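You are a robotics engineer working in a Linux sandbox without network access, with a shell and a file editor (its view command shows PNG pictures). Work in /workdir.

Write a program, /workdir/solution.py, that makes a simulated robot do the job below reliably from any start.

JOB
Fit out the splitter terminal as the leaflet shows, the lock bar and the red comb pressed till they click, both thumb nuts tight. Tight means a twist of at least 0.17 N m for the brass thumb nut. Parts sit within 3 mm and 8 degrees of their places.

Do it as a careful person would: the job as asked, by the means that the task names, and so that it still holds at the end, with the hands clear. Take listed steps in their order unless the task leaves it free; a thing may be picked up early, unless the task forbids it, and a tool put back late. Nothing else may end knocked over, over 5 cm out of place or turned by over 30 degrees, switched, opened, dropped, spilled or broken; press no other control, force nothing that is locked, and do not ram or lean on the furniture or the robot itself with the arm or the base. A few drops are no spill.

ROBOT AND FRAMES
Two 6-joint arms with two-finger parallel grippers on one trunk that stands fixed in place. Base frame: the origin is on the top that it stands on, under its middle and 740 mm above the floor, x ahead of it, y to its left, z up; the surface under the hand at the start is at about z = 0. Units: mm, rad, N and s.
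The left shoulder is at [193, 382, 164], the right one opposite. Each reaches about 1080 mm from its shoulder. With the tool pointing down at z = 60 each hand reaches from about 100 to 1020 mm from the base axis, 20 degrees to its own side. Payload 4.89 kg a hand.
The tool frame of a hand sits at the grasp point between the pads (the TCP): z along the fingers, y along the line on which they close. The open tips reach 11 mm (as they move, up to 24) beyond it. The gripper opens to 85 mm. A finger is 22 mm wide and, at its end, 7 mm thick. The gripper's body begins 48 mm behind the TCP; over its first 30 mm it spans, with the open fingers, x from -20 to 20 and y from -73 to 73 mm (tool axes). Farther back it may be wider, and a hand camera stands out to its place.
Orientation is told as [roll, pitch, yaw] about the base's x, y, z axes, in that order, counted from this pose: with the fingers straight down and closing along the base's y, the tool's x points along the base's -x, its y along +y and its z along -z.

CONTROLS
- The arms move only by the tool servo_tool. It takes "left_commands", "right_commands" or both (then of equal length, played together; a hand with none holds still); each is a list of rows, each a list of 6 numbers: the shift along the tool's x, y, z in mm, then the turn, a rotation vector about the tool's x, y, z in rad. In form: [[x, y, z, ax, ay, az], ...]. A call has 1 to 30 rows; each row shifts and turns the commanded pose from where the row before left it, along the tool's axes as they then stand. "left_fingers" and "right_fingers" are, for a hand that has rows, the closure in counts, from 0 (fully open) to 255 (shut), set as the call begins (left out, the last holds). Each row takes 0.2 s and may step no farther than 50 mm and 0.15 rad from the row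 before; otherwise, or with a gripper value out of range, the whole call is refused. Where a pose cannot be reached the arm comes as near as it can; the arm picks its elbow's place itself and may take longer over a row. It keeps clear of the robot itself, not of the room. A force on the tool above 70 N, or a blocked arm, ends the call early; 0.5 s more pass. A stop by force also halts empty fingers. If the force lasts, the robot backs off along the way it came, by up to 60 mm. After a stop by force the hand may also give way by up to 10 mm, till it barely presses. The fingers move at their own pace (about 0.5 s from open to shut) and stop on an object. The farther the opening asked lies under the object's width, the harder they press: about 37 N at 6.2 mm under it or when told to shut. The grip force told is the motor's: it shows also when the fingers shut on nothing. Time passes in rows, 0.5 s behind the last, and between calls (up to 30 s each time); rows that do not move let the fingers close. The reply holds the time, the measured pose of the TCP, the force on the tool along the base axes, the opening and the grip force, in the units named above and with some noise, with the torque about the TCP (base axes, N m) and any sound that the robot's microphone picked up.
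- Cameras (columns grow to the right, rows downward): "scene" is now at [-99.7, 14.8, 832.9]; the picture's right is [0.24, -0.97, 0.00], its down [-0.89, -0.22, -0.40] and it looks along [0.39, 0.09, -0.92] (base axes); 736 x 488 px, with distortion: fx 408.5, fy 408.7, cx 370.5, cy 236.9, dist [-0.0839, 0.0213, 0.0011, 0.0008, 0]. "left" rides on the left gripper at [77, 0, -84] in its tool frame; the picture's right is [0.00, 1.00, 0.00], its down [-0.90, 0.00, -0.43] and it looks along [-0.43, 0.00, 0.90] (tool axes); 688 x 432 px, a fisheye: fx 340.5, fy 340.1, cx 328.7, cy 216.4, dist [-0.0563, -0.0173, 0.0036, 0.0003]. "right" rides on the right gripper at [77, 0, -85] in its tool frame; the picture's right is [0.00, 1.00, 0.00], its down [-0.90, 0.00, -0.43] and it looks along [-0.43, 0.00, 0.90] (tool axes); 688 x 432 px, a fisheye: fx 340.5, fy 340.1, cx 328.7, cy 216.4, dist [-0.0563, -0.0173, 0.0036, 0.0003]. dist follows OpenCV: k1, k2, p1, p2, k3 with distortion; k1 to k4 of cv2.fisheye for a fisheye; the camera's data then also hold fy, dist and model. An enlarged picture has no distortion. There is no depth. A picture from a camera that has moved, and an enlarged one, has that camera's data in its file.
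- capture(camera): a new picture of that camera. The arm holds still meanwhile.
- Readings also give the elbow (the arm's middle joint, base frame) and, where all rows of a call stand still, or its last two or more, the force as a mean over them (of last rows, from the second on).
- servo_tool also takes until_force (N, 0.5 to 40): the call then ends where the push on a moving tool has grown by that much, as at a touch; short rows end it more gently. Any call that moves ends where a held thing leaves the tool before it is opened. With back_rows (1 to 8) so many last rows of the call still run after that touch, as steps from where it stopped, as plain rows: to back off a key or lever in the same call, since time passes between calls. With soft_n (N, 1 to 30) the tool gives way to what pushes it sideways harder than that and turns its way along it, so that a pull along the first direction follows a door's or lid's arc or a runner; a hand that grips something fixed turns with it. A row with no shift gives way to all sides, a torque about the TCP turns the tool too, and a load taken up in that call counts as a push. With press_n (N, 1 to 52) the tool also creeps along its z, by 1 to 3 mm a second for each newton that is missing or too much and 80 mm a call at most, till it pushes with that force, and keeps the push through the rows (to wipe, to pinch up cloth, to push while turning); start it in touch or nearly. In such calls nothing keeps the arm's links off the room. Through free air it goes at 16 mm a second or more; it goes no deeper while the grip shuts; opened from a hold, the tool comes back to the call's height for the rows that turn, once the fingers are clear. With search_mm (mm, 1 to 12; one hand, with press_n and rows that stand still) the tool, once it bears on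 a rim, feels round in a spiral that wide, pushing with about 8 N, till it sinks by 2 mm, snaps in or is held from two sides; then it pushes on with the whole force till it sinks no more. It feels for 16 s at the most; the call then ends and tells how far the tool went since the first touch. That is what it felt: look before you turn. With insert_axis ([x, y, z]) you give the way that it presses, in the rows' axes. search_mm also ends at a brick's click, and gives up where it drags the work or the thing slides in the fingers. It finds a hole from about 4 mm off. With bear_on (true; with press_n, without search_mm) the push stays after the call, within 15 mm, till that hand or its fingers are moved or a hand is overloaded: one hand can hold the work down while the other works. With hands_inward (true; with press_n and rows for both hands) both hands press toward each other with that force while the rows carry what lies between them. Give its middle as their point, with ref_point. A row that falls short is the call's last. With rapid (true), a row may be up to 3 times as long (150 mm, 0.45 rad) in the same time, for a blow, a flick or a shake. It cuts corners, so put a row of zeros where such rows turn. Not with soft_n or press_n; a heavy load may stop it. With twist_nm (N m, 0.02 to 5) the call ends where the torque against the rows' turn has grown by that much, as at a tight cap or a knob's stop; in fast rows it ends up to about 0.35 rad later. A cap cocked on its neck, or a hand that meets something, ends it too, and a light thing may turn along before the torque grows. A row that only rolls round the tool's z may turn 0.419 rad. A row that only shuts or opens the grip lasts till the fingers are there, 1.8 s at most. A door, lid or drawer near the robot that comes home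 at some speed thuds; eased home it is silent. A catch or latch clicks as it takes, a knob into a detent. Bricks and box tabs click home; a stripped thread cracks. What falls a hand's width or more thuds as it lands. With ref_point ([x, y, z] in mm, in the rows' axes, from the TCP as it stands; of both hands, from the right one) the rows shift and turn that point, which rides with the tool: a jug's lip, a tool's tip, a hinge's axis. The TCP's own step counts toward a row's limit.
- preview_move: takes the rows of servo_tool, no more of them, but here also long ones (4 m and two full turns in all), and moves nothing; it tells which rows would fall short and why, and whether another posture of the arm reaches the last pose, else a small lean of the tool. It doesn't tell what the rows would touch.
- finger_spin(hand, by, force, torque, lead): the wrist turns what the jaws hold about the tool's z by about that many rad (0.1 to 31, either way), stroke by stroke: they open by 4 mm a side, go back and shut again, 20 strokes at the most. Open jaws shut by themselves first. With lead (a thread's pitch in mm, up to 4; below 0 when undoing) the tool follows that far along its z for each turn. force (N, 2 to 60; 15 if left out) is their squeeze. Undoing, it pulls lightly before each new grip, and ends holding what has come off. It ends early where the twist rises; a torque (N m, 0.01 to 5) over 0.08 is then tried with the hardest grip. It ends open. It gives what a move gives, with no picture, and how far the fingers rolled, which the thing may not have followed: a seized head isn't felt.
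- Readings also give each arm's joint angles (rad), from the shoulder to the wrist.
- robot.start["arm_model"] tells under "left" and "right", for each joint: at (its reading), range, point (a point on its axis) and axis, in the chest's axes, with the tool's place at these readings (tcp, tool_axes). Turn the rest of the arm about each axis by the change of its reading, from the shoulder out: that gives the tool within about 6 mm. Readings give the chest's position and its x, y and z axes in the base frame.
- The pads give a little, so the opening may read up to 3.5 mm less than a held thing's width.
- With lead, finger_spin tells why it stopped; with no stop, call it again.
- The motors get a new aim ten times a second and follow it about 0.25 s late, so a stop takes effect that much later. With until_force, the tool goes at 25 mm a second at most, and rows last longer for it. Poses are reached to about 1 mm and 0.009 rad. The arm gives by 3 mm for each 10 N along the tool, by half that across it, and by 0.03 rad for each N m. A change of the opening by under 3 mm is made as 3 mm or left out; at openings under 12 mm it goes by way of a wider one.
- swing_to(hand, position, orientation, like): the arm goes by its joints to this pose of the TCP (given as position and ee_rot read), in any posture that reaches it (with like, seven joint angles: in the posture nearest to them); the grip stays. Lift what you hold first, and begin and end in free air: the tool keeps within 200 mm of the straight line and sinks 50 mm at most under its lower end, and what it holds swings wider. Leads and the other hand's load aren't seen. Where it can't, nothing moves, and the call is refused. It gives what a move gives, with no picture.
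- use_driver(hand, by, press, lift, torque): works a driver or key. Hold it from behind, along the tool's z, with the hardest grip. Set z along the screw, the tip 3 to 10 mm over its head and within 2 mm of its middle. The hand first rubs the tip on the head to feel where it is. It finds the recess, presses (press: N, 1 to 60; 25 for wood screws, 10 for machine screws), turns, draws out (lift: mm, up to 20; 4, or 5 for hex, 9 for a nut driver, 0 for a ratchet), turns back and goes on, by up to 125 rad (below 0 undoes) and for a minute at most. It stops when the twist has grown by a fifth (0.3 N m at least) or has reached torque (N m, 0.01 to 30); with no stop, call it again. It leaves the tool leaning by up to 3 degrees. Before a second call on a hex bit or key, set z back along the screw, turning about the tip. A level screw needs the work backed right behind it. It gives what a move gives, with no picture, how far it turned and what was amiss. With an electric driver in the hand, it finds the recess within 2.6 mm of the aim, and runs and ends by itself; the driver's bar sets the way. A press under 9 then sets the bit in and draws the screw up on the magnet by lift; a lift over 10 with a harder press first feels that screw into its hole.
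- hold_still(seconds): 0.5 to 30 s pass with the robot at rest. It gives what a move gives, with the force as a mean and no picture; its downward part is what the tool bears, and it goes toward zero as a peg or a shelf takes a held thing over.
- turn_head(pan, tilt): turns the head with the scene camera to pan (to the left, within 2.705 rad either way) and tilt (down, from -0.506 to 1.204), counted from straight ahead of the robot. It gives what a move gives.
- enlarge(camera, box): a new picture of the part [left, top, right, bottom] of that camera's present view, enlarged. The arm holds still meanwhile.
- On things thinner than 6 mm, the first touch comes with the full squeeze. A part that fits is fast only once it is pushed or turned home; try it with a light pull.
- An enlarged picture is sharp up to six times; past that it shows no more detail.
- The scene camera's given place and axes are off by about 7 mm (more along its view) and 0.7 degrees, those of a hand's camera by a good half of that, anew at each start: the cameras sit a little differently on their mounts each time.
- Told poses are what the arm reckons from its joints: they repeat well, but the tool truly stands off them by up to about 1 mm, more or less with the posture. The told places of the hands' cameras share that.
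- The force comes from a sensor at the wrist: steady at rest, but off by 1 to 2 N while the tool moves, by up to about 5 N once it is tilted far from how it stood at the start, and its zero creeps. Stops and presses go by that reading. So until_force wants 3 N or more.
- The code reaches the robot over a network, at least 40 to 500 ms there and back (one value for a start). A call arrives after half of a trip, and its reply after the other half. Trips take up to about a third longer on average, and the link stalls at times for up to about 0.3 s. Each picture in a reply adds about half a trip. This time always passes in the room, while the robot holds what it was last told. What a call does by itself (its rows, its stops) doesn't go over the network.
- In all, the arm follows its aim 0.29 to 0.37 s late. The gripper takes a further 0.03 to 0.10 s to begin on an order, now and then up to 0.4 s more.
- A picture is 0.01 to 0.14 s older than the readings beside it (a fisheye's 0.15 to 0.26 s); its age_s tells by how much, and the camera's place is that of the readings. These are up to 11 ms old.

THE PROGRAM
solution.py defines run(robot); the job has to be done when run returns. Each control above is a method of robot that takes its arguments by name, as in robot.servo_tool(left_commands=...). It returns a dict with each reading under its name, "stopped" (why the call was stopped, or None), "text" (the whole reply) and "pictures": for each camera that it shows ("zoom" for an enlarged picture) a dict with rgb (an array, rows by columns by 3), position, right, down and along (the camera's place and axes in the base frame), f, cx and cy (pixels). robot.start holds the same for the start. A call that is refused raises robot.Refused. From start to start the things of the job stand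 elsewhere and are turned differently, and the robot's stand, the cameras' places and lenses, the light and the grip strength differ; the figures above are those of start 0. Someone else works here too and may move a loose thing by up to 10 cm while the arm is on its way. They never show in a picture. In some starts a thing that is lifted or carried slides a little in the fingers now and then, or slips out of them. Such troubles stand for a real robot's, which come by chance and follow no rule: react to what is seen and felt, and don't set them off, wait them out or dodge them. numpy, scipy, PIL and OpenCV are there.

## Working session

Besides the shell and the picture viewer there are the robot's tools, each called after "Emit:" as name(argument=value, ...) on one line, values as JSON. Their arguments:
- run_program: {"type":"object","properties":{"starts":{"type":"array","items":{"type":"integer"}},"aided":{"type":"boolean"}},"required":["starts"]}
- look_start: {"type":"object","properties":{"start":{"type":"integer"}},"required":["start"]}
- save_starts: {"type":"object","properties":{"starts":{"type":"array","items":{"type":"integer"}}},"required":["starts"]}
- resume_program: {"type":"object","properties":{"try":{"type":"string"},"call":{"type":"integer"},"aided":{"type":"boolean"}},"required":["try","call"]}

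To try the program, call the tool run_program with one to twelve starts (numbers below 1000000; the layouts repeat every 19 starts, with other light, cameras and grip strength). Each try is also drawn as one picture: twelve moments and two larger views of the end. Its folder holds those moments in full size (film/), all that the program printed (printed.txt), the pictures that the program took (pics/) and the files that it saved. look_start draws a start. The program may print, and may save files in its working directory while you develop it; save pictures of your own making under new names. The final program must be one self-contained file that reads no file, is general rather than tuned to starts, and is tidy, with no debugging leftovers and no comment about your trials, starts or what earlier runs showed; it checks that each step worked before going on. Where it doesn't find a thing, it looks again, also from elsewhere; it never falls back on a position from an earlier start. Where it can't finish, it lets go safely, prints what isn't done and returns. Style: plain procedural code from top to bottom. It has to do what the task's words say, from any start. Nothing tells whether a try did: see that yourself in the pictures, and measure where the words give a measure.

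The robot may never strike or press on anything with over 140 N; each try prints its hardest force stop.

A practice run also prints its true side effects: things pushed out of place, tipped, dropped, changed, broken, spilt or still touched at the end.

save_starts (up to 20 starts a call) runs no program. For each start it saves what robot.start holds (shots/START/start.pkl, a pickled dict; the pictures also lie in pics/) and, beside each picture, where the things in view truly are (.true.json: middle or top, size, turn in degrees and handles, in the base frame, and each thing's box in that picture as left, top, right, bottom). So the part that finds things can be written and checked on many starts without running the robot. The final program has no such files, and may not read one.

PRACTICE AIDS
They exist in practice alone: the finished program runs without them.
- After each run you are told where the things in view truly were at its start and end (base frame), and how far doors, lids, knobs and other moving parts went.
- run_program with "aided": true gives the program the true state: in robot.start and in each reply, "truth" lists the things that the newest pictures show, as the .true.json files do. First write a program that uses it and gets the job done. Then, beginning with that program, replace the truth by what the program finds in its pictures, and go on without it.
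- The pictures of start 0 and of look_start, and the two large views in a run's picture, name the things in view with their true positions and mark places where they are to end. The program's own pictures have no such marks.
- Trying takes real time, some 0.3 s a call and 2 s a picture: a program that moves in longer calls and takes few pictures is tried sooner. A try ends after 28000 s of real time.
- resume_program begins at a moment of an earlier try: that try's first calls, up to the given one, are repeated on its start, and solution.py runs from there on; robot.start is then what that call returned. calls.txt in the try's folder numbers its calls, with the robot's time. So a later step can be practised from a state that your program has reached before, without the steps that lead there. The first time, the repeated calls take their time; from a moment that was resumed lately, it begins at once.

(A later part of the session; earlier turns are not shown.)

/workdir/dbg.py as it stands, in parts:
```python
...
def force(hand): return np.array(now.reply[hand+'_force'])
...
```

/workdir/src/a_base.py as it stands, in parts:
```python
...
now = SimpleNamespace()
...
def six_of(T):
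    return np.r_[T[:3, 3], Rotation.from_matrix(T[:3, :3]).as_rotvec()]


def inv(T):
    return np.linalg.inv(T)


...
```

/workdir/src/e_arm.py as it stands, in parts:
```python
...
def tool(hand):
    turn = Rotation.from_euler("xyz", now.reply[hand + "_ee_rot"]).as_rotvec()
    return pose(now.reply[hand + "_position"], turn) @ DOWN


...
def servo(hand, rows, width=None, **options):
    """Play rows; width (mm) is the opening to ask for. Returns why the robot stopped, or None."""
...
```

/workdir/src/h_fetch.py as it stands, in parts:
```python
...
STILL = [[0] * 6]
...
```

View /workdir/v/a.png

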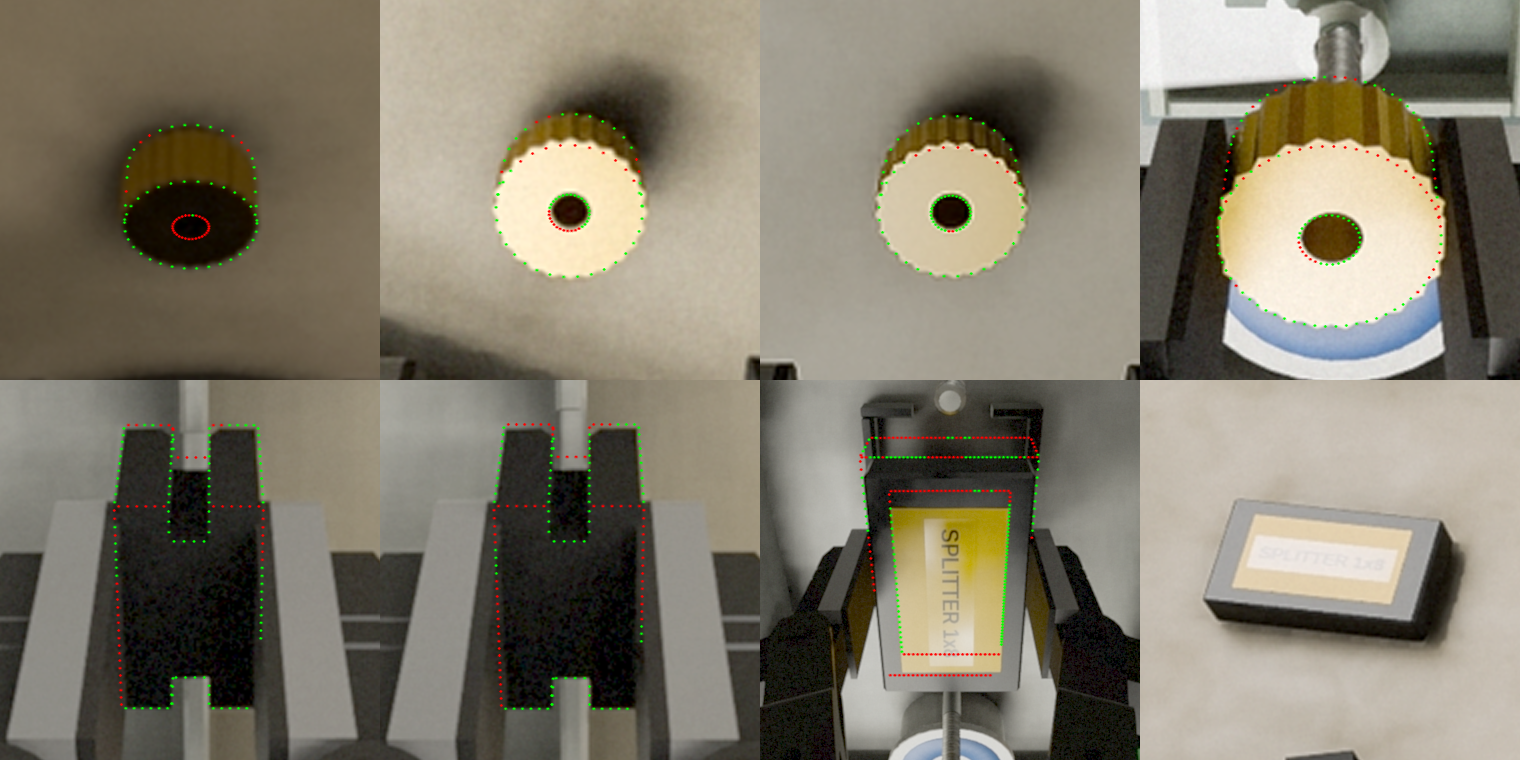

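```bash
cd /workdir && sed -n '/^32[0-9] /,/^34[0-9] insert/p' runs/022_start19/log.txt | cut -c1-200 | head -12; cat > exp.py <<'E'
def run(robot):
    now.robot,now.reply,now.heard=robot,robot.start,False
    h='left' if tool('left')[2,3]<200 else 'right'
    T=tool(h)
    servo(h,STILL*3,press_n=12,search_mm=3)
    print(six_of(inv(T)@tool(h))*np.repeat((1,1000),3),force(h),now.reply['time_s']-robot.start['time_s'],now.reply['stopped'],now.reply['text'].split('pan, tilt')[-1],[l for l in now.reply['text'].split('\n') if ':' not in l[:26]])
E
./mk
```

```text
327 690 take grommet left True short 0.30 width 14.00 27.90 [0.7 -0.1 0.5]
331 697 load [-1.59 0.61 -0.04 -0.04 -0. 0.06] 0.59 loose [-0. -1.97 -0.45] 0.67
331 697 seat [0.16 0.41 0.44 0.13 0.54 0.91]
333 702 insert grommet miss [0.42 -0.3 0.23] short 14.18 [0.7 0.3 1.1] stopped in row 6 (left hand)
335 703 load [-1.53 0.57 -0.05 -0.11 0. 0.58] 0.54 loose [0.05 -1.99 -0.73] 0.62
335 703 seat [0.2 0.29 0.54 -0.16 0.25 1.07]
337 707 insert grommet miss [0.47 -0.39 0.58] short 14.47 [0.5 0.6 0.4] stopped in row 7 (left hand)
339 709 load [-1.58 0.58 -0.04 -0.06 0.01 0.06] 0.61 loose [0.05 -2.02 -0.36] 0.69
339 709 seat [0.26 0.35 0.39 -0.09 -0.17 0.79]
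341 713 insert grommet miss [-0.02 -0.13 0.35] short 13.73 [0.5 1.3 -1.1] stopped in row 7 (left hand)
343 714 load [-1.62 0.56 -0.02 -0.1 -0.02 0.45] 0.50 loose [3.98 -5.98 -79.49] 0.67
343 714 seat [0.53 0.29 0.44 0.07 -0.81 1.51]
```

Emit:
resume_program(try="022_start19", call=234)

```text
start 19: the program ran to its end; ended at 519 s after 1 calls; force stops 0; side effects: term adapter4 is still touched; picture: runs/023_start19/film.png
truly, at the start (base frame, mm): black splitter block middle [367.0, 321.0, 7.0], turned 76.0 degrees; green duplex adapter middle [204.0, 509.0, 5.0], turned 152.0 degrees; green duplex adapter middle [169.0, 364.0, 5.0], turned 51.0 degrees; green duplex adapter middle [121.0, 235.0, 5.0], turned 17.0 degrees; green duplex adapter middle [266.0, 648.0, 5.0], turned -1.0 degrees; blue duplex adapter middle [304.0, 584.0, 5.0], turned -170.0 degrees; blue duplex adapter middle [118.0, 39.0, 5.0], turned 71.0 degrees; routing drum middle [399.0, 438.0, 10.0], turned -151.0 degrees; cable grommet middle [9.0, 201.0, 8.0], turned 78.0 degrees; tray spacer middle [472.0, -168.0, 9.0], turned -99.0 degrees; routing drum middle [467.0, 550.0, 10.0], turned 18.0 degrees; cable grommet middle [254.0, 320.0, 8.0], turned 130.0 degrees; tray spacer middle [216.0, -224.0, 9.0], turned -40.0 degrees; cream splice cassette middle [80.0, -146.0, 6.0], turned -85.0 degrees; clear cassette cover middle [307.0, -137.0, 8.0], turned -87.0 degrees; orange lock bar middle [387.0, 110.0, 5.0], turned -84.0 degrees
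truly, at the end (base frame, mm): black splitter block middle [367.0, 321.0, 7.0], turned 76.0 degrees; green duplex adapter middle [202.0, 150.0, 19.0], turned 90.0 degrees; green duplex adapter middle [202.0, 109.0, 19.0], turned 90.0 degrees; green duplex adapter middle [202.0, 235.0, 19.0], turned -90.0 degrees; green duplex adapter middle [202.0, 192.0, 19.0], turned -90.0 degrees; blue duplex adapter middle [202.0, 24.0, 19.0], turned -90.0 degrees; blue duplex adapter middle [202.0, 67.0, 19.0], turned 90.0 degrees; routing drum middle [399.0, 438.0, 10.0], turned -151.0 degrees; cable grommet middle [9.0, 201.0, 8.0], turned 78.0 degrees; tray spacer middle [472.0, -168.0, 9.0], turned -99.0 degrees; routing drum middle [467.0, 550.0, 10.0], turned 18.0 degrees; cable grommet middle [254.0, 320.0, 8.0], turned 130.0 degrees; tray spacer middle [216.0, -224.0, 9.0], turned -40.0 degrees; cream splice cassette middle [80.0, -146.0, 6.0], turned -85.0 degrees; clear cassette cover middle [307.0, -137.0, 8.0], turned -87.0 degrees; orange lock bar middle [387.0, 110.0, 5.0], turned -84.0 degrees
[ 0.8   0.29  9.5   3.02 19.   -2.01] [1.  0.9 0.5] 5.600000000000023 stopped in row 3 (right hand): it sank and bears again, or is held from two sides; the commanded pose is now the measured one : [0.0, 1.201]
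stopped in row 3 (right hand): it sank and bears again, or is held from two sides; the commanded pose is now the measured one ["right joints allow a turn about the tool's z of: [0.524, -5.585]", 'the right tool went since the first touch: [0.2, 0.7, -9.5]', 'stopped in row 3 (right hand): it sank and bears again, or is held from two sides; the commanded pose is now the measured one']
```

Emit:
resume_program(try="022_start19", call=337)

```text
start 19: the program ran to its end; ended at 722 s after 1 calls; force stops 0; side effects: none; picture: runs/024_start19/film.png
truly, at the start (base frame, mm): black splitter block middle [367.0, 321.0, 7.0], turned 76.0 degrees; green duplex adapter middle [204.0, 509.0, 5.0], turned 152.0 degrees; green duplex adapter middle [169.0, 364.0, 5.0], turned 51.0 degrees; green duplex adapter middle [121.0, 235.0, 5.0], turned 17.0 degrees; green duplex adapter middle [266.0, 648.0, 5.0], turned -1.0 degrees; blue duplex adapter middle [304.0, 584.0, 5.0], turned -170.0 degrees; blue duplex adapter middle [118.0, 39.0, 5.0], turned 71.0 degrees; routing drum middle [399.0, 438.0, 10.0], turned -151.0 degrees; cable grommet middle [9.0, 201.0, 8.0], turned 78.0 degrees; tray spacer middle [472.0, -168.0, 9.0], turned -99.0 degrees; routing drum middle [467.0, 550.0, 10.0], turned 18.0 degrees; cable grommet middle [254.0, 320.0, 8.0], turned 130.0 degrees; tray spacer middle [216.0, -224.0, 9.0], turned -40.0 degrees; cream splice cassette middle [80.0, -146.0, 6.0], turned -85.0 degrees; clear cassette cover middle [307.0, -137.0, 8.0], turned -87.0 degrees; orange lock bar middle [387.0, 110.0, 5.0], turned -84.0 degrees
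truly, at the end (base frame, mm): black splitter block middle [367.0, 321.0, 7.0], turned 76.0 degrees; green duplex adapter middle [202.0, 150.0, 19.0], turned 90.0 degrees; green duplex adapter middle [202.0, 109.0, 19.0], turned 90.0 degrees; green duplex adapter middle [202.0, 235.0, 19.0], turned -90.0 degrees; green duplex adapter middle [202.0, 192.0, 19.0], turned -90.0 degrees; blue duplex adapter middle [182.0, 21.0, 21.0], turned 5.0 degrees; blue duplex adapter middle [202.0, 67.0, 19.0], turned 90.0 degrees; routing drum middle [399.0, 438.0, 10.0], turned -151.0 degrees; cable grommet middle [9.0, 201.0, 8.0], turned 78.0 degrees; routing drum middle [467.0, 550.0, 10.0], turned 18.0 degrees; cable grommet middle [254.0, 320.0, 8.0], turned 130.0 degrees; tray spacer middle [216.0, -224.0, 9.0], turned -40.0 degrees; cream splice cassette middle [80.0, -146.0, 6.0], turned -85.0 degrees; clear cassette cover middle [307.0, -137.0, 8.0], turned -87.0 degrees; orange lock bar middle [387.0, 110.0, 5.0], turned -84.0 degrees; brass thumb nut middle [57.0, -270.0, 9.0], turned -76.0 degrees
[8.71 1.85 9.57 3.   2.05 4.98] [-1.  -4.1  8.2] 16.899999999999977 None : [0.0, 1.201] ["left joints allow a turn about the tool's z of: [1.92, -4.014]", 'the left tool went since the first touch: [1.9, 8.6, 0.0]']
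```

Emit:
resume_program(try="022_start19", call=481)

```text
start 19: the program ran to its end; ended at 990 s after 1 calls; force stops 1, the hardest at 70 N; side effects: none; picture: runs/025_start19/film.png
truly, at the start (base frame, mm): black splitter block middle [367.0, 321.0, 7.0], turned 76.0 degrees; green duplex adapter middle [204.0, 509.0, 5.0], turned 152.0 degrees; green duplex adapter middle [169.0, 364.0, 5.0], turned 51.0 degrees; green duplex adapter middle [121.0, 235.0, 5.0], turned 17.0 degrees; green duplex adapter middle [266.0, 648.0, 5.0], turned -1.0 degrees; blue duplex adapter middle [304.0, 584.0, 5.0], turned -170.0 degrees; blue duplex adapter middle [118.0, 39.0, 5.0], turned 71.0 degrees; routing drum middle [399.0, 438.0, 10.0], turned -151.0 degrees; cable grommet middle [9.0, 201.0, 8.0], turned 78.0 degrees; tray spacer middle [472.0, -168.0, 9.0], turned -99.0 degrees; routing drum middle [467.0, 550.0, 10.0], turned 18.0 degrees; cable grommet middle [254.0, 320.0, 8.0], turned 130.0 degrees; tray spacer middle [216.0, -224.0, 9.0], turned -40.0 degrees; cream splice cassette middle [80.0, -146.0, 6.0], turned -85.0 degrees; clear cassette cover middle [307.0, -137.0, 8.0], turned -87.0 degrees; orange lock bar middle [387.0, 110.0, 5.0], turned -84.0 degrees
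truly, at the end (base frame, mm): black splitter block middle [285.0, 138.0, 17.0], turned 93.0 degrees; green duplex adapter middle [202.0, 150.0, 19.0], turned 90.0 degrees; green duplex adapter middle [202.0, 109.0, 19.0], turned 90.0 degrees; green duplex adapter middle [202.0, 235.0, 19.0], turned -90.0 degrees; green duplex adapter middle [202.0, 192.0, 19.0], turned -90.0 degrees; blue duplex adapter middle [182.0, 21.0, 21.0], turned 5.0 degrees; blue duplex adapter middle [202.0, 67.0, 19.0], turned 90.0 degrees; routing drum middle [285.0, 235.0, 14.0], turned 7.0 degrees; cable grommet middle [9.0, 201.0, 8.0], turned 78.0 degrees; tray spacer middle [472.0, -168.0, 9.0], turned -99.0 degrees; routing drum middle [285.0, 24.0, 14.0], turned -117.0 degrees; cable grommet middle [254.0, 320.0, 8.0], turned 130.0 degrees; tray spacer middle [285.0, 72.0, 13.0], turned -157.0 degrees; cream splice cassette middle [80.0, -146.0, 6.0], turned -85.0 degrees; clear cassette cover middle [307.0, -137.0, 8.0], turned -87.0 degrees; orange lock bar middle [386.0, 108.0, 5.0], turned -84.0 degrees
[ 0.08 -0.17 79.4  -0.    0.   -0.  ] [0.9 0.2 0.5] 12.899999999999977 None : [0.0, 1.201]
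stops so far: 1, the hardest at 70 N ["right joints allow a turn about the tool's z of: [2.967, -3.142]"]
```

```bash
cd /workdir; ls; wc -l src/*.py dbg.py exp.py; cat src/a_base.py src/b_models.py src/c_vision.py
```

```text
__pycache__
dbg.py
exp.py
meas
mk
pics
runs
shots
solution.py
src
start0
tools
v
   58 src/a_base.py
  120 src/b_models.py
  194 src/c_vision.py
  140 src/d_find.py
  243 src/e_arm.py
  134 src/f_look.py
  111 src/g_grasp.py
  131 src/h_fetch.py
  171 src/i_seat.py
   27 dbg.py
    6 exp.py
 1335 total
"""Fit out the splitter terminal: find the parts, seat them in the leaflet's order, check each."""
import itertools
from types import SimpleNamespace

import cv2
import numpy as np
from scipy.optimize import least_squares
from scipy.spatial import ConvexHull
from scipy.spatial.transform import Rotation

# All that is known at the moment: the robot, its last reply, the bench and the parts.
now = SimpleNamespace()


# ---------------------------------------------------------------- poses (4 x 4, mm and rad)

def pose(shift=(0, 0, 0), turn=(0, 0, 0)):
    T = np.eye(4)
    T[:3, :3] = cv2.Rodrigues(np.array(turn, float))[0]
    T[:3, 3] = shift
    return T


def flat(x=0, y=0, z=0, yaw=0):
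    return pose((x, y, z), (0, 0, yaw))


def twist(six):
    return pose(six[:3], six[3:])


def six_of(T):
    return np.r_[T[:3, 3], Rotation.from_matrix(T[:3, :3]).as_rotvec()]


def inv(T):
    return np.linalg.inv(T)


def carry(T, points):
    return np.asarray(points, float) @ T[:3, :3].T + T[:3, 3]


def yaw_of(T):
    return np.arctan2(T[1, 0], T[0, 0])


def apart(A, B):
    """Distance between two poses, seen from above."""
    return np.hypot(*(A[:2, 3] - B[:2, 3]))


def unit(v):
    return v / np.maximum(np.linalg.norm(v, axis=-1, keepdims=True), 1e-9)


DOWN = pose(turn=(0, np.pi, 0))


# ---------------------------------------------------------------- shapes of the things

def rect(x0, x1, y0, y1, z):
    return [(x0, y0, z), (x1, y0, z), (x1, y1, z), (x0, y1, z)]


def ring(x, y, r, z, corners=32):
    return [(x + r * np.cos(a), y + r * np.sin(a), z)
            for a in np.arange(corners) * 2 * np.pi / corners]


def box(x0, x1, y0, y1, z0, z1):
    return rect(x0, x1, y0, y1, z0) + rect(x0, x1, y0, y1, z1)


def rod(x, y, r, z0, z1):
    return ring(x, y, r, z0) + ring(x, y, r, z1)


def both(solids):
    return solids + [np.array(s) * (1, -1, 1) for s in solids]


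def four(solids):
    return both(solids + [np.array(s) * (-1, 1, 1) for s in solids])


def shape(solids, marks=()):
    """Edges of convex solids and of flat outlines drawn on them, with the faces at each edge."""
    ends, faces, owner, hulls = [], [], [], []
    for k, solid in enumerate(solids):
        hull = ConvexHull(solid)
        hulls.append(np.unique(hull.equations.round(6), axis=0))
        for f, (corners, neighbours) in enumerate(zip(hull.simplices, hull.neighbors)):
            for c, g in enumerate(neighbours):
                a, b = hull.equations[f, :3], hull.equations[g, :3]
                if g > f and a @ b < 0.9999:
                    ends.append(hull.points[np.delete(corners, c)])
                    faces.append((a, b))
                    owner.append(k)
    for mark in marks:
        for a, b in zip(mark, np.roll(mark, 1, axis=0)):
            ends.append((a, b))
            faces.append(((0, 0, 1), (0, 0, 0)))
            owner.append(-1)
    return SimpleNamespace(ends=np.array(ends, float), faces=np.array(faces, float),
                           owner=np.array(owner), hulls=hulls)


def housing_shape():
    """Origin on the bench between the two studs, x toward the back wall, y to the left."""
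    solids = both([
        rod(0, 58, 2.95, 5, 53) + ring(0, 58, 2, 53.9),                              # stud
        rod(0, 105, 6, 5, 13.8) + ring(0, 105, 4, 16.8),                             # peg
        rod(-83, 129.1, 2, 24.5, 31.8) + ring(-83, 129.1, 1.2, 33.3),                # pin
        box(-112, 65, 137.3, 139.5, 5, 31),                                          # side wall
        box(62, 65, 53.5, 137.3, 5, 29) + rect(62.45, 64.55, 54.65, 137.3, 31),      # back wall
        box(62, 65, 36.5, 53.5, 5, 14.8)])                                           # notch
    solids += four([
        box(23.55, 26.95, 24.1, 40.5, 5, 9) + rect(24.6, 26.95, 24.1, 40.5, 10.8),   # brackets
        box(12.1, 26.95, 40.5, 43.9, 5, 9) + rect(12.1, 26.95, 41.55, 43.9, 10.8)])
    solids += [box(62, 65, -36.5, 36.5, 5, 29) + rect(62.45, 64.55, -35.35, 35.35, 31),
               box(-115.1, -112.1, -137.3, 137.3, 5, 10.6),                          # front wall
               box(-87.95, -78.05, -135.2, 135.2, 5, 14.1)]                          # port rail
    solids += both([box(-87.95, -78.05, 123.5, 135.2, 14.1, 24.5)])
    solids += [box(-87.95, -78.05, y - 2.5, y + 2.5, 14.1, 24.5) for y in (-84, -42, 0, 42, 84)]
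    for port in (21, 63, 105):
        jaws = four([box(1.9, 4.95, 13.3, 18.5, 14.1, 22.6) + rect(3, 4.95, 14.45, 18.5, 24.5)])
        solids += both([jaw + np.array((-83, port, 0)) for jaw in jaws])
    return shape(solids)


def slab(x, y, z0, z1):
    return box(-x, x, -y, y, z0, z1)


def holes(x, r, z):
    return [ring(-x, 0, r, z), ring(x, 0, r, z)]


def part_kind(solids, marks=(), turns=True, tip=2.5, widths=None, shifts=(0,), near=None):
    """Origin in the middle of the underside, x the long way. It is held across y (or across x, if a
    second width is given), with the finger tips that far over its underside, at one of the shifts.
    near is a finer shape, for close pictures."""
    kind = shape(solids, marks)
    kind.size, kind.turns, kind.tip, kind.shifts = np.vstack(solids).max(0), turns, tip, shifts
    kind.widths, kind.near = widths or (2 * kind.size[1],), near or kind
    return kind


HOUSING = housing_shape()
SHELL = shape([box(-115, -112, -139.5, 139.5, 0, 10.6), box(-112, 65, -139.5, 139.5, 0, 31),
               box(24, 50, -163, 163, 0, 8), box(-86, -60, -163, 163, 0, 8)])
ADAPTER = part_kind([slab(12.7, 13.5, 0, 9.2), box(12.7, 17.2, -1.2, 1.2, 0, 9.2), box(-17.2, -12.7, -1.2, 1.2, 0, 9.2)],
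                    widths=(27, 34.4))
KINDS = {
    "green adapter": ADAPTER,
    "blue adapter": ADAPTER,
    "lock bar": part_kind([slab(135, 6, 0, 10)], holes(129.5, 2.4, 10), shifts=(48, 70, 95, 122)),
    "grommet": part_kind(both([box(-12, 12, 1.9, 7, 0, 16)]) + [slab(8.1, 1.9, 0, 16)], tip=5, widths=(14, 24)),
    "drum": part_kind([rod(0, 0, 26, 18.5, 20), rod(0, 0, 23, 0, 18.5)], [ring(0, 0, r, 20) for r in (21, 10, 6.4)],
                      turns=False, tip=9),
    "splitter": part_kind([slab(40, 23, 0, 14)], [rect(-30.2, 30.2, -16.2, 16.2, 14)], tip=4, shifts=(0, 22, -22)),
    "spacer": part_kind([ring(0, 0, 8, 17.3) + [(0, 0, 13)]],       # its top alone: the side mirrors the bench
                        [ring(0, 0, 4.2, 18), ring(0, 0, 3.3, 17.3)], turns=False, tip=6),
    "cassette": part_kind(
        both([box(-70, 70, 25, 28, 0, 11.3)]) + [box(67, 70, -25, 25, 0, 11.3), box(-70, -67, -25, 25, 0, 11.3),
                                                 slab(67, 25, 0, 2), rod(58, 0, 7, 2, 11.3), rod(-58, 0, 7, 2, 11.3)]
        + four([box(20.6, 23.1, 7, 15, 2, 6.7), box(12, 20.6, 12.6, 15, 2, 6.7)]), holes(58, 3.5, 11.3),
        tip=3, shifts=(0, 25, -25, 50, -50)),
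    "comb": part_kind([slab(20, 12, 0, 7.5)], tip=3.5, widths=(24, 40), near=shape(
        [slab(20, 12, 0, 4)] + [box(-20, 20, y - 0.5, y + 0.5, 4, 7.5) for y in np.linspace(-11.5, 11.5, 7)])),
    "cover": part_kind([slab(70, 28, 0, 2.5), slab(12, 6, 2.5, 14) + rect(-11, 11, -5, 5, 15)], holes(58, 3.5, 2.5),
                       tip=5.5, widths=(12, 24)),
    "thumb nut": part_kind([rod(0, 0, 12, 4, 18)], [ring(0, 0, 3.3, 18)], turns=False, tip=7)}
BAR_ENDS = shape([], holes(129.5, 2.4, 10) + [[(x, -6, 10), (x, 6, 10)] for x in (-135, 135)])
LEAFLET = shape([box(0, 310, -210, 210, -3, 0)],
                [rect(7, 94.5, -202, 202, 0), rect(7, 94.5, -40.5, 121.5, 0), rect(11, 77, -172.5, -69, 0)])
LEAFLET_LEAN = pose(turn=(0, -1.06, 0))

# ---------------------------------------------------------------- fitting shapes to pictures

def told_pose(picture):
    u, _, vt = np.linalg.svd(np.array([picture[k] for k in ("right", "down", "along")], float).T)
    told = pose(picture["position"])
    told[:3, :3] = u @ vt
    return told


def as_view(picture, camera):
    """A picture with its camera's pose: as told (for a hand, by way of the tool's), and corrected."""
    told = told_pose(picture) if camera == "scene" else tool(camera) @ now.on_tool[camera]
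    return dict(picture, told=told, eye=told @ now.mount[camera], camera=camera, screens=[])


def pixels(view, points):
    """Where points of the camera's frame show in the picture."""
    x, y, z = np.moveaxis(points, -1, 0)
    k = view.get("dist")
    if view.get("model") == "fisheye":
        r = np.hypot(x, y) + 1e-9
        t = np.minimum(np.arctan2(r, z), 1.5)
        s = t * np.polyval([*k[::-1], 1], t * t) / r
        x, y = x * s, y * s
    else:
        x, y = x / np.maximum(z, 1e-3), y / np.maximum(z, 1e-3)
        if view.get("model") == "radial":
            r2 = x * x + y * y
            s = np.polyval([k[4], k[1], k[0], 1], r2)
            x, y = (x * s + 2 * k[2] * x * y + k[3] * (r2 + 2 * x * x),
                    y * s + 2 * k[3] * x * y + k[2] * (r2 + 2 * y * y))
    return np.stack([view["f"] * x + view["cx"], view.get("fy", view["f"]) * y + view["cy"]], -1)


def shown(view, T, points):
    return pixels(view, carry(inv(view["eye"]) @ T, points))


def zoom(view, T):
    """Pixels for each millimetre at that place."""
    return view["f"] / np.linalg.norm(T[:3, 3] - view["eye"][:3, 3])


def framed(view, uv):
    rows, columns = view["rgb"].shape[:2]
    return ((uv > 4) & (uv < (columns - 5, rows - 5))).all(-1)


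def sample(image, uv):
    uv = np.asarray(uv, np.float32)
    return cv2.remap(image, uv[..., 0], uv[..., 1], cv2.INTER_LINEAR, borderMode=cv2.BORDER_REPLICATE)


def smoothed(view, sigma):
    if ("smooth", sigma) not in view:
        root = np.sqrt(view["rgb"].astype(np.float32) + 4)
        view["smooth", sigma] = cv2.GaussianBlur(root, (0, 0), sigma)
    return view["smooth", sigma]


def behind(hull, eye, points, skin):
    """Which points a convex solid, grown by skin, hides from the eye."""
    rate = (points - eye) @ hull[:, :3].T
    t = (skin - hull[:, :3] @ eye - hull[:, 3]) / np.where(np.abs(rate) < 1e-9, 1e-9, rate)
    return np.where(rate < 0, t, 0).max(1, initial=0) < np.where(rate >= 0, t, 1).min(1, initial=1)


def screened(view, points):
    """Which points (base frame) lie behind the things known to stand before the camera."""
    hidden = np.zeros(len(points), bool)
    for model, T in view["screens"]:
        eye, local = carry(inv(T), view["eye"][:3, 3]), carry(inv(T), points)
        for hull in model.hulls:
            hidden |= behind(hull, eye, local, 0.3)
    return hidden


def outline(model, view, T, spacing):
    """Points on the model's visible edges, with the edges' directions and the points' weights."""
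    eye = carry(inv(T), view["eye"][:3, 3])
    a, b = model.ends[:, 0], model.ends[:, 1]
    facing = np.einsum("ijk,ik->ij", model.faces, eye - a) > 0
    sharp = (model.faces[:, 0] * model.faces[:, 1]).sum(1) < 0.9
    edges = np.flatnonzero(np.where(sharp, facing.any(1), facing[:, 0] != facing[:, 1]))
    across = np.linalg.norm(np.cross(b - a, unit(eye - a)), axis=1)
    length = (across * view["f"] / np.linalg.norm(eye - a, axis=1) / spacing)[edges]
    count = np.clip(length, 1, 200).astype(int)
    edge, weight = np.repeat(edges, count), np.repeat(np.minimum(length, 1), count)
    share = (np.arange(count.sum()) - np.repeat(count.cumsum() - count, count) + 0.5)
    points = a[edge] + (share / np.repeat(count, count))[:, None] * (b - a)[edge]
    keep = np.flatnonzero(framed(view, shown(view, T, points)))
    keep = keep[~screened(view, carry(T, points[keep]))]
    for k, hull in enumerate(model.hulls):
        owner = model.owner[edge[keep]]
        skin = np.where(owner < 0, -0.05, 0.02)[:, None]
        keep = keep[~behind(hull, eye, points[keep], skin) | (owner == k)]
    return points[keep], unit(b - a)[edge[keep]], weight[keep]


def normals(view, T, points, ways):
    uv = shown(view, T, points)
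    return uv, unit(shown(view, T, points + 0.05 * ways) - uv)[:, ::-1] * (1, -1)


def edge_matches(model, view, T, reach, spacing=6):
    """For each point of the outline, the picture's edge next to it, within about reach pixels."""
    points, ways, weight = outline(model, view, T, spacing)
    if len(points) < 8:
        return None
    uv, normal = normals(view, T, points, ways)
    sigma = 0.8 if reach < 4 else 1.3 if reach < 12 else 2.5
    step = 0.6 * sigma
    offsets = np.arange(-int(reach / step) - 2, int(reach / step) + 3) * step
    line = uv[:, None] + offsets[:, None] * normal[:, None]
    along = (normal[:, ::-1] * (1, -1))[:, None]
    profile = sum(sample(smoothed(view, sigma), line + s * along) for s in (-2, 0, 2)) / 3
    slope = np.linalg.norm(profile[:, 2:] - profile[:, :-2], axis=2)
    before, here, after, offsets = slope[:, :-2], slope[:, 1:-1], slope[:, 2:], offsets[2:-2]
    peaks = np.where((here >= before) & (here > after), here, 0)
    best = np.arange(len(uv)), (peaks * np.exp(-(offsets / reach) ** 2)).argmax(1)
    bend = np.minimum(before - 2 * here + after, -1e-6)
    off = offsets[best[1]] + step * np.clip(0.5 * (before - after) / bend, -0.5, 0.5)[best]
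    return SimpleNamespace(points=points, normal=normal, uv=uv + off[:, None] * normal, off=off,
                           weight=weight * np.clip((peaks[best] - 0.15) / 0.8, 0, 1), total=weight.sum())


def adjust(model, views, place, sigma, reaches, spacing=6):
    """Least squares on edges. place(view, x) gives the model's pose in that view's camera frame
    for the unknowns x, which are expected within about sigma of zero."""
    sigma = np.array(sigma, float)
    x = np.zeros(len(sigma))
    for reach in reaches:
        rows = []
        for view in views:
            found = edge_matches(model, view, view["eye"] @ place(view, x), reach, spacing)
            if found:
                error = np.array([
                    ((pixels(view, carry(place(view, x + d), found.points)) - found.uv) * found.normal).sum(1)
                    for d in np.vstack([0 * sigma, np.diag(sigma) * 0.01])])
                rows.append(((error[1:] - error[0]).T * 100, error[0], found.weight))
        if not rows:
            break
        J, error, weight = map(np.concatenate, zip(*rows))
        change = np.zeros(len(x))
        for width in (0.7, 0.42, 0.28, 0.21):
            w = weight / (1 + ((error + J @ change) / (width * reach)) ** 2) ** 2 / (0.7 * reach) ** 2
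            change = -np.linalg.solve(J.T @ (J * w[:, None]) + np.eye(len(x)), J.T @ (w * error) + x / sigma)
        x = x + change * sigma
    return x


def agreement(model, view, T, within=1.2):
    """The share of the model's visible edges that the picture confirms."""
    found = edge_matches(model, view, T, 2.5 * within)
    return found.weight[np.abs(found.off) < within].sum() / found.total if found else 0


def fit(model, view, T, sigma, reaches=(5, 3.5, 2.5, 2)):
    x = adjust(model, [view], lambda v, x: inv(v["eye"]) @ T @ twist(x), sigma, reaches)
    return T @ twist(x)


def edge_field(view, blur):
    """The picture's edges as thin lines, then blurred; each holds twice the angle of its normal."""
    if ("edges", blur) not in view:
        sigma = max(0.8, blur / 2)
        gx, gy = (cv2.Sobel(smoothed(view, sigma), -1, 1 - k, k) * sigma / 6.4 for k in (0, 1))
        field = ((gx + 1j * gy) ** 2).sum(2)
        strength = np.sqrt(np.abs(field)) + 1e-6
        normal = np.sqrt(field) / strength
        grid, step = np.dstack(np.indices(strength.shape)[::-1]), np.dstack([normal.real, normal.imag])
        crest = strength >= np.maximum(sample(strength, grid + step), sample(strength, grid - step))
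        field = normal ** 2 * crest * np.clip((strength - 0.06) / 0.3, 0, 1)
        view["edges", blur] = cv2.GaussianBlur(np.dstack([field.real, field.imag]), (0, 0), blur)
    return view["edges", blur]


def search(model, view, starts, radius, step):
    """The best of these poses, each tried on a grid of level shifts (radius in mm, or one for x and y)."""
    blur = max(1.0, round(step * zoom(view, starts[0])) / 2)
    lines = [np.arange(-int(r / step), int(r / step) + 1) * step for r in np.broadcast_to(radius, 2)]
    shifts = carry(flat(yaw=yaw_of(starts[len(starts) // 2])), list(itertools.product(*lines, [0])))
    best, top = starts[0], 0
    for T in starts:
        points, ways, weight = outline(model, view, T, 4 * blur)
        if len(points) < 8:
            continue
        nx, ny = normals(view, T, points, ways)[1].T
        field = sample(edge_field(view, blur), shown(view, np.eye(4), carry(T, points) + shifts[:, None]))
        score = (field[..., 0] * (nx * nx - ny * ny) + field[..., 1] * 2 * nx * ny) @ weight / weight.sum()
        if score.max() > top:
            best, top = pose(shifts[score.argmax()]) @ T, score.max()
    return best
```

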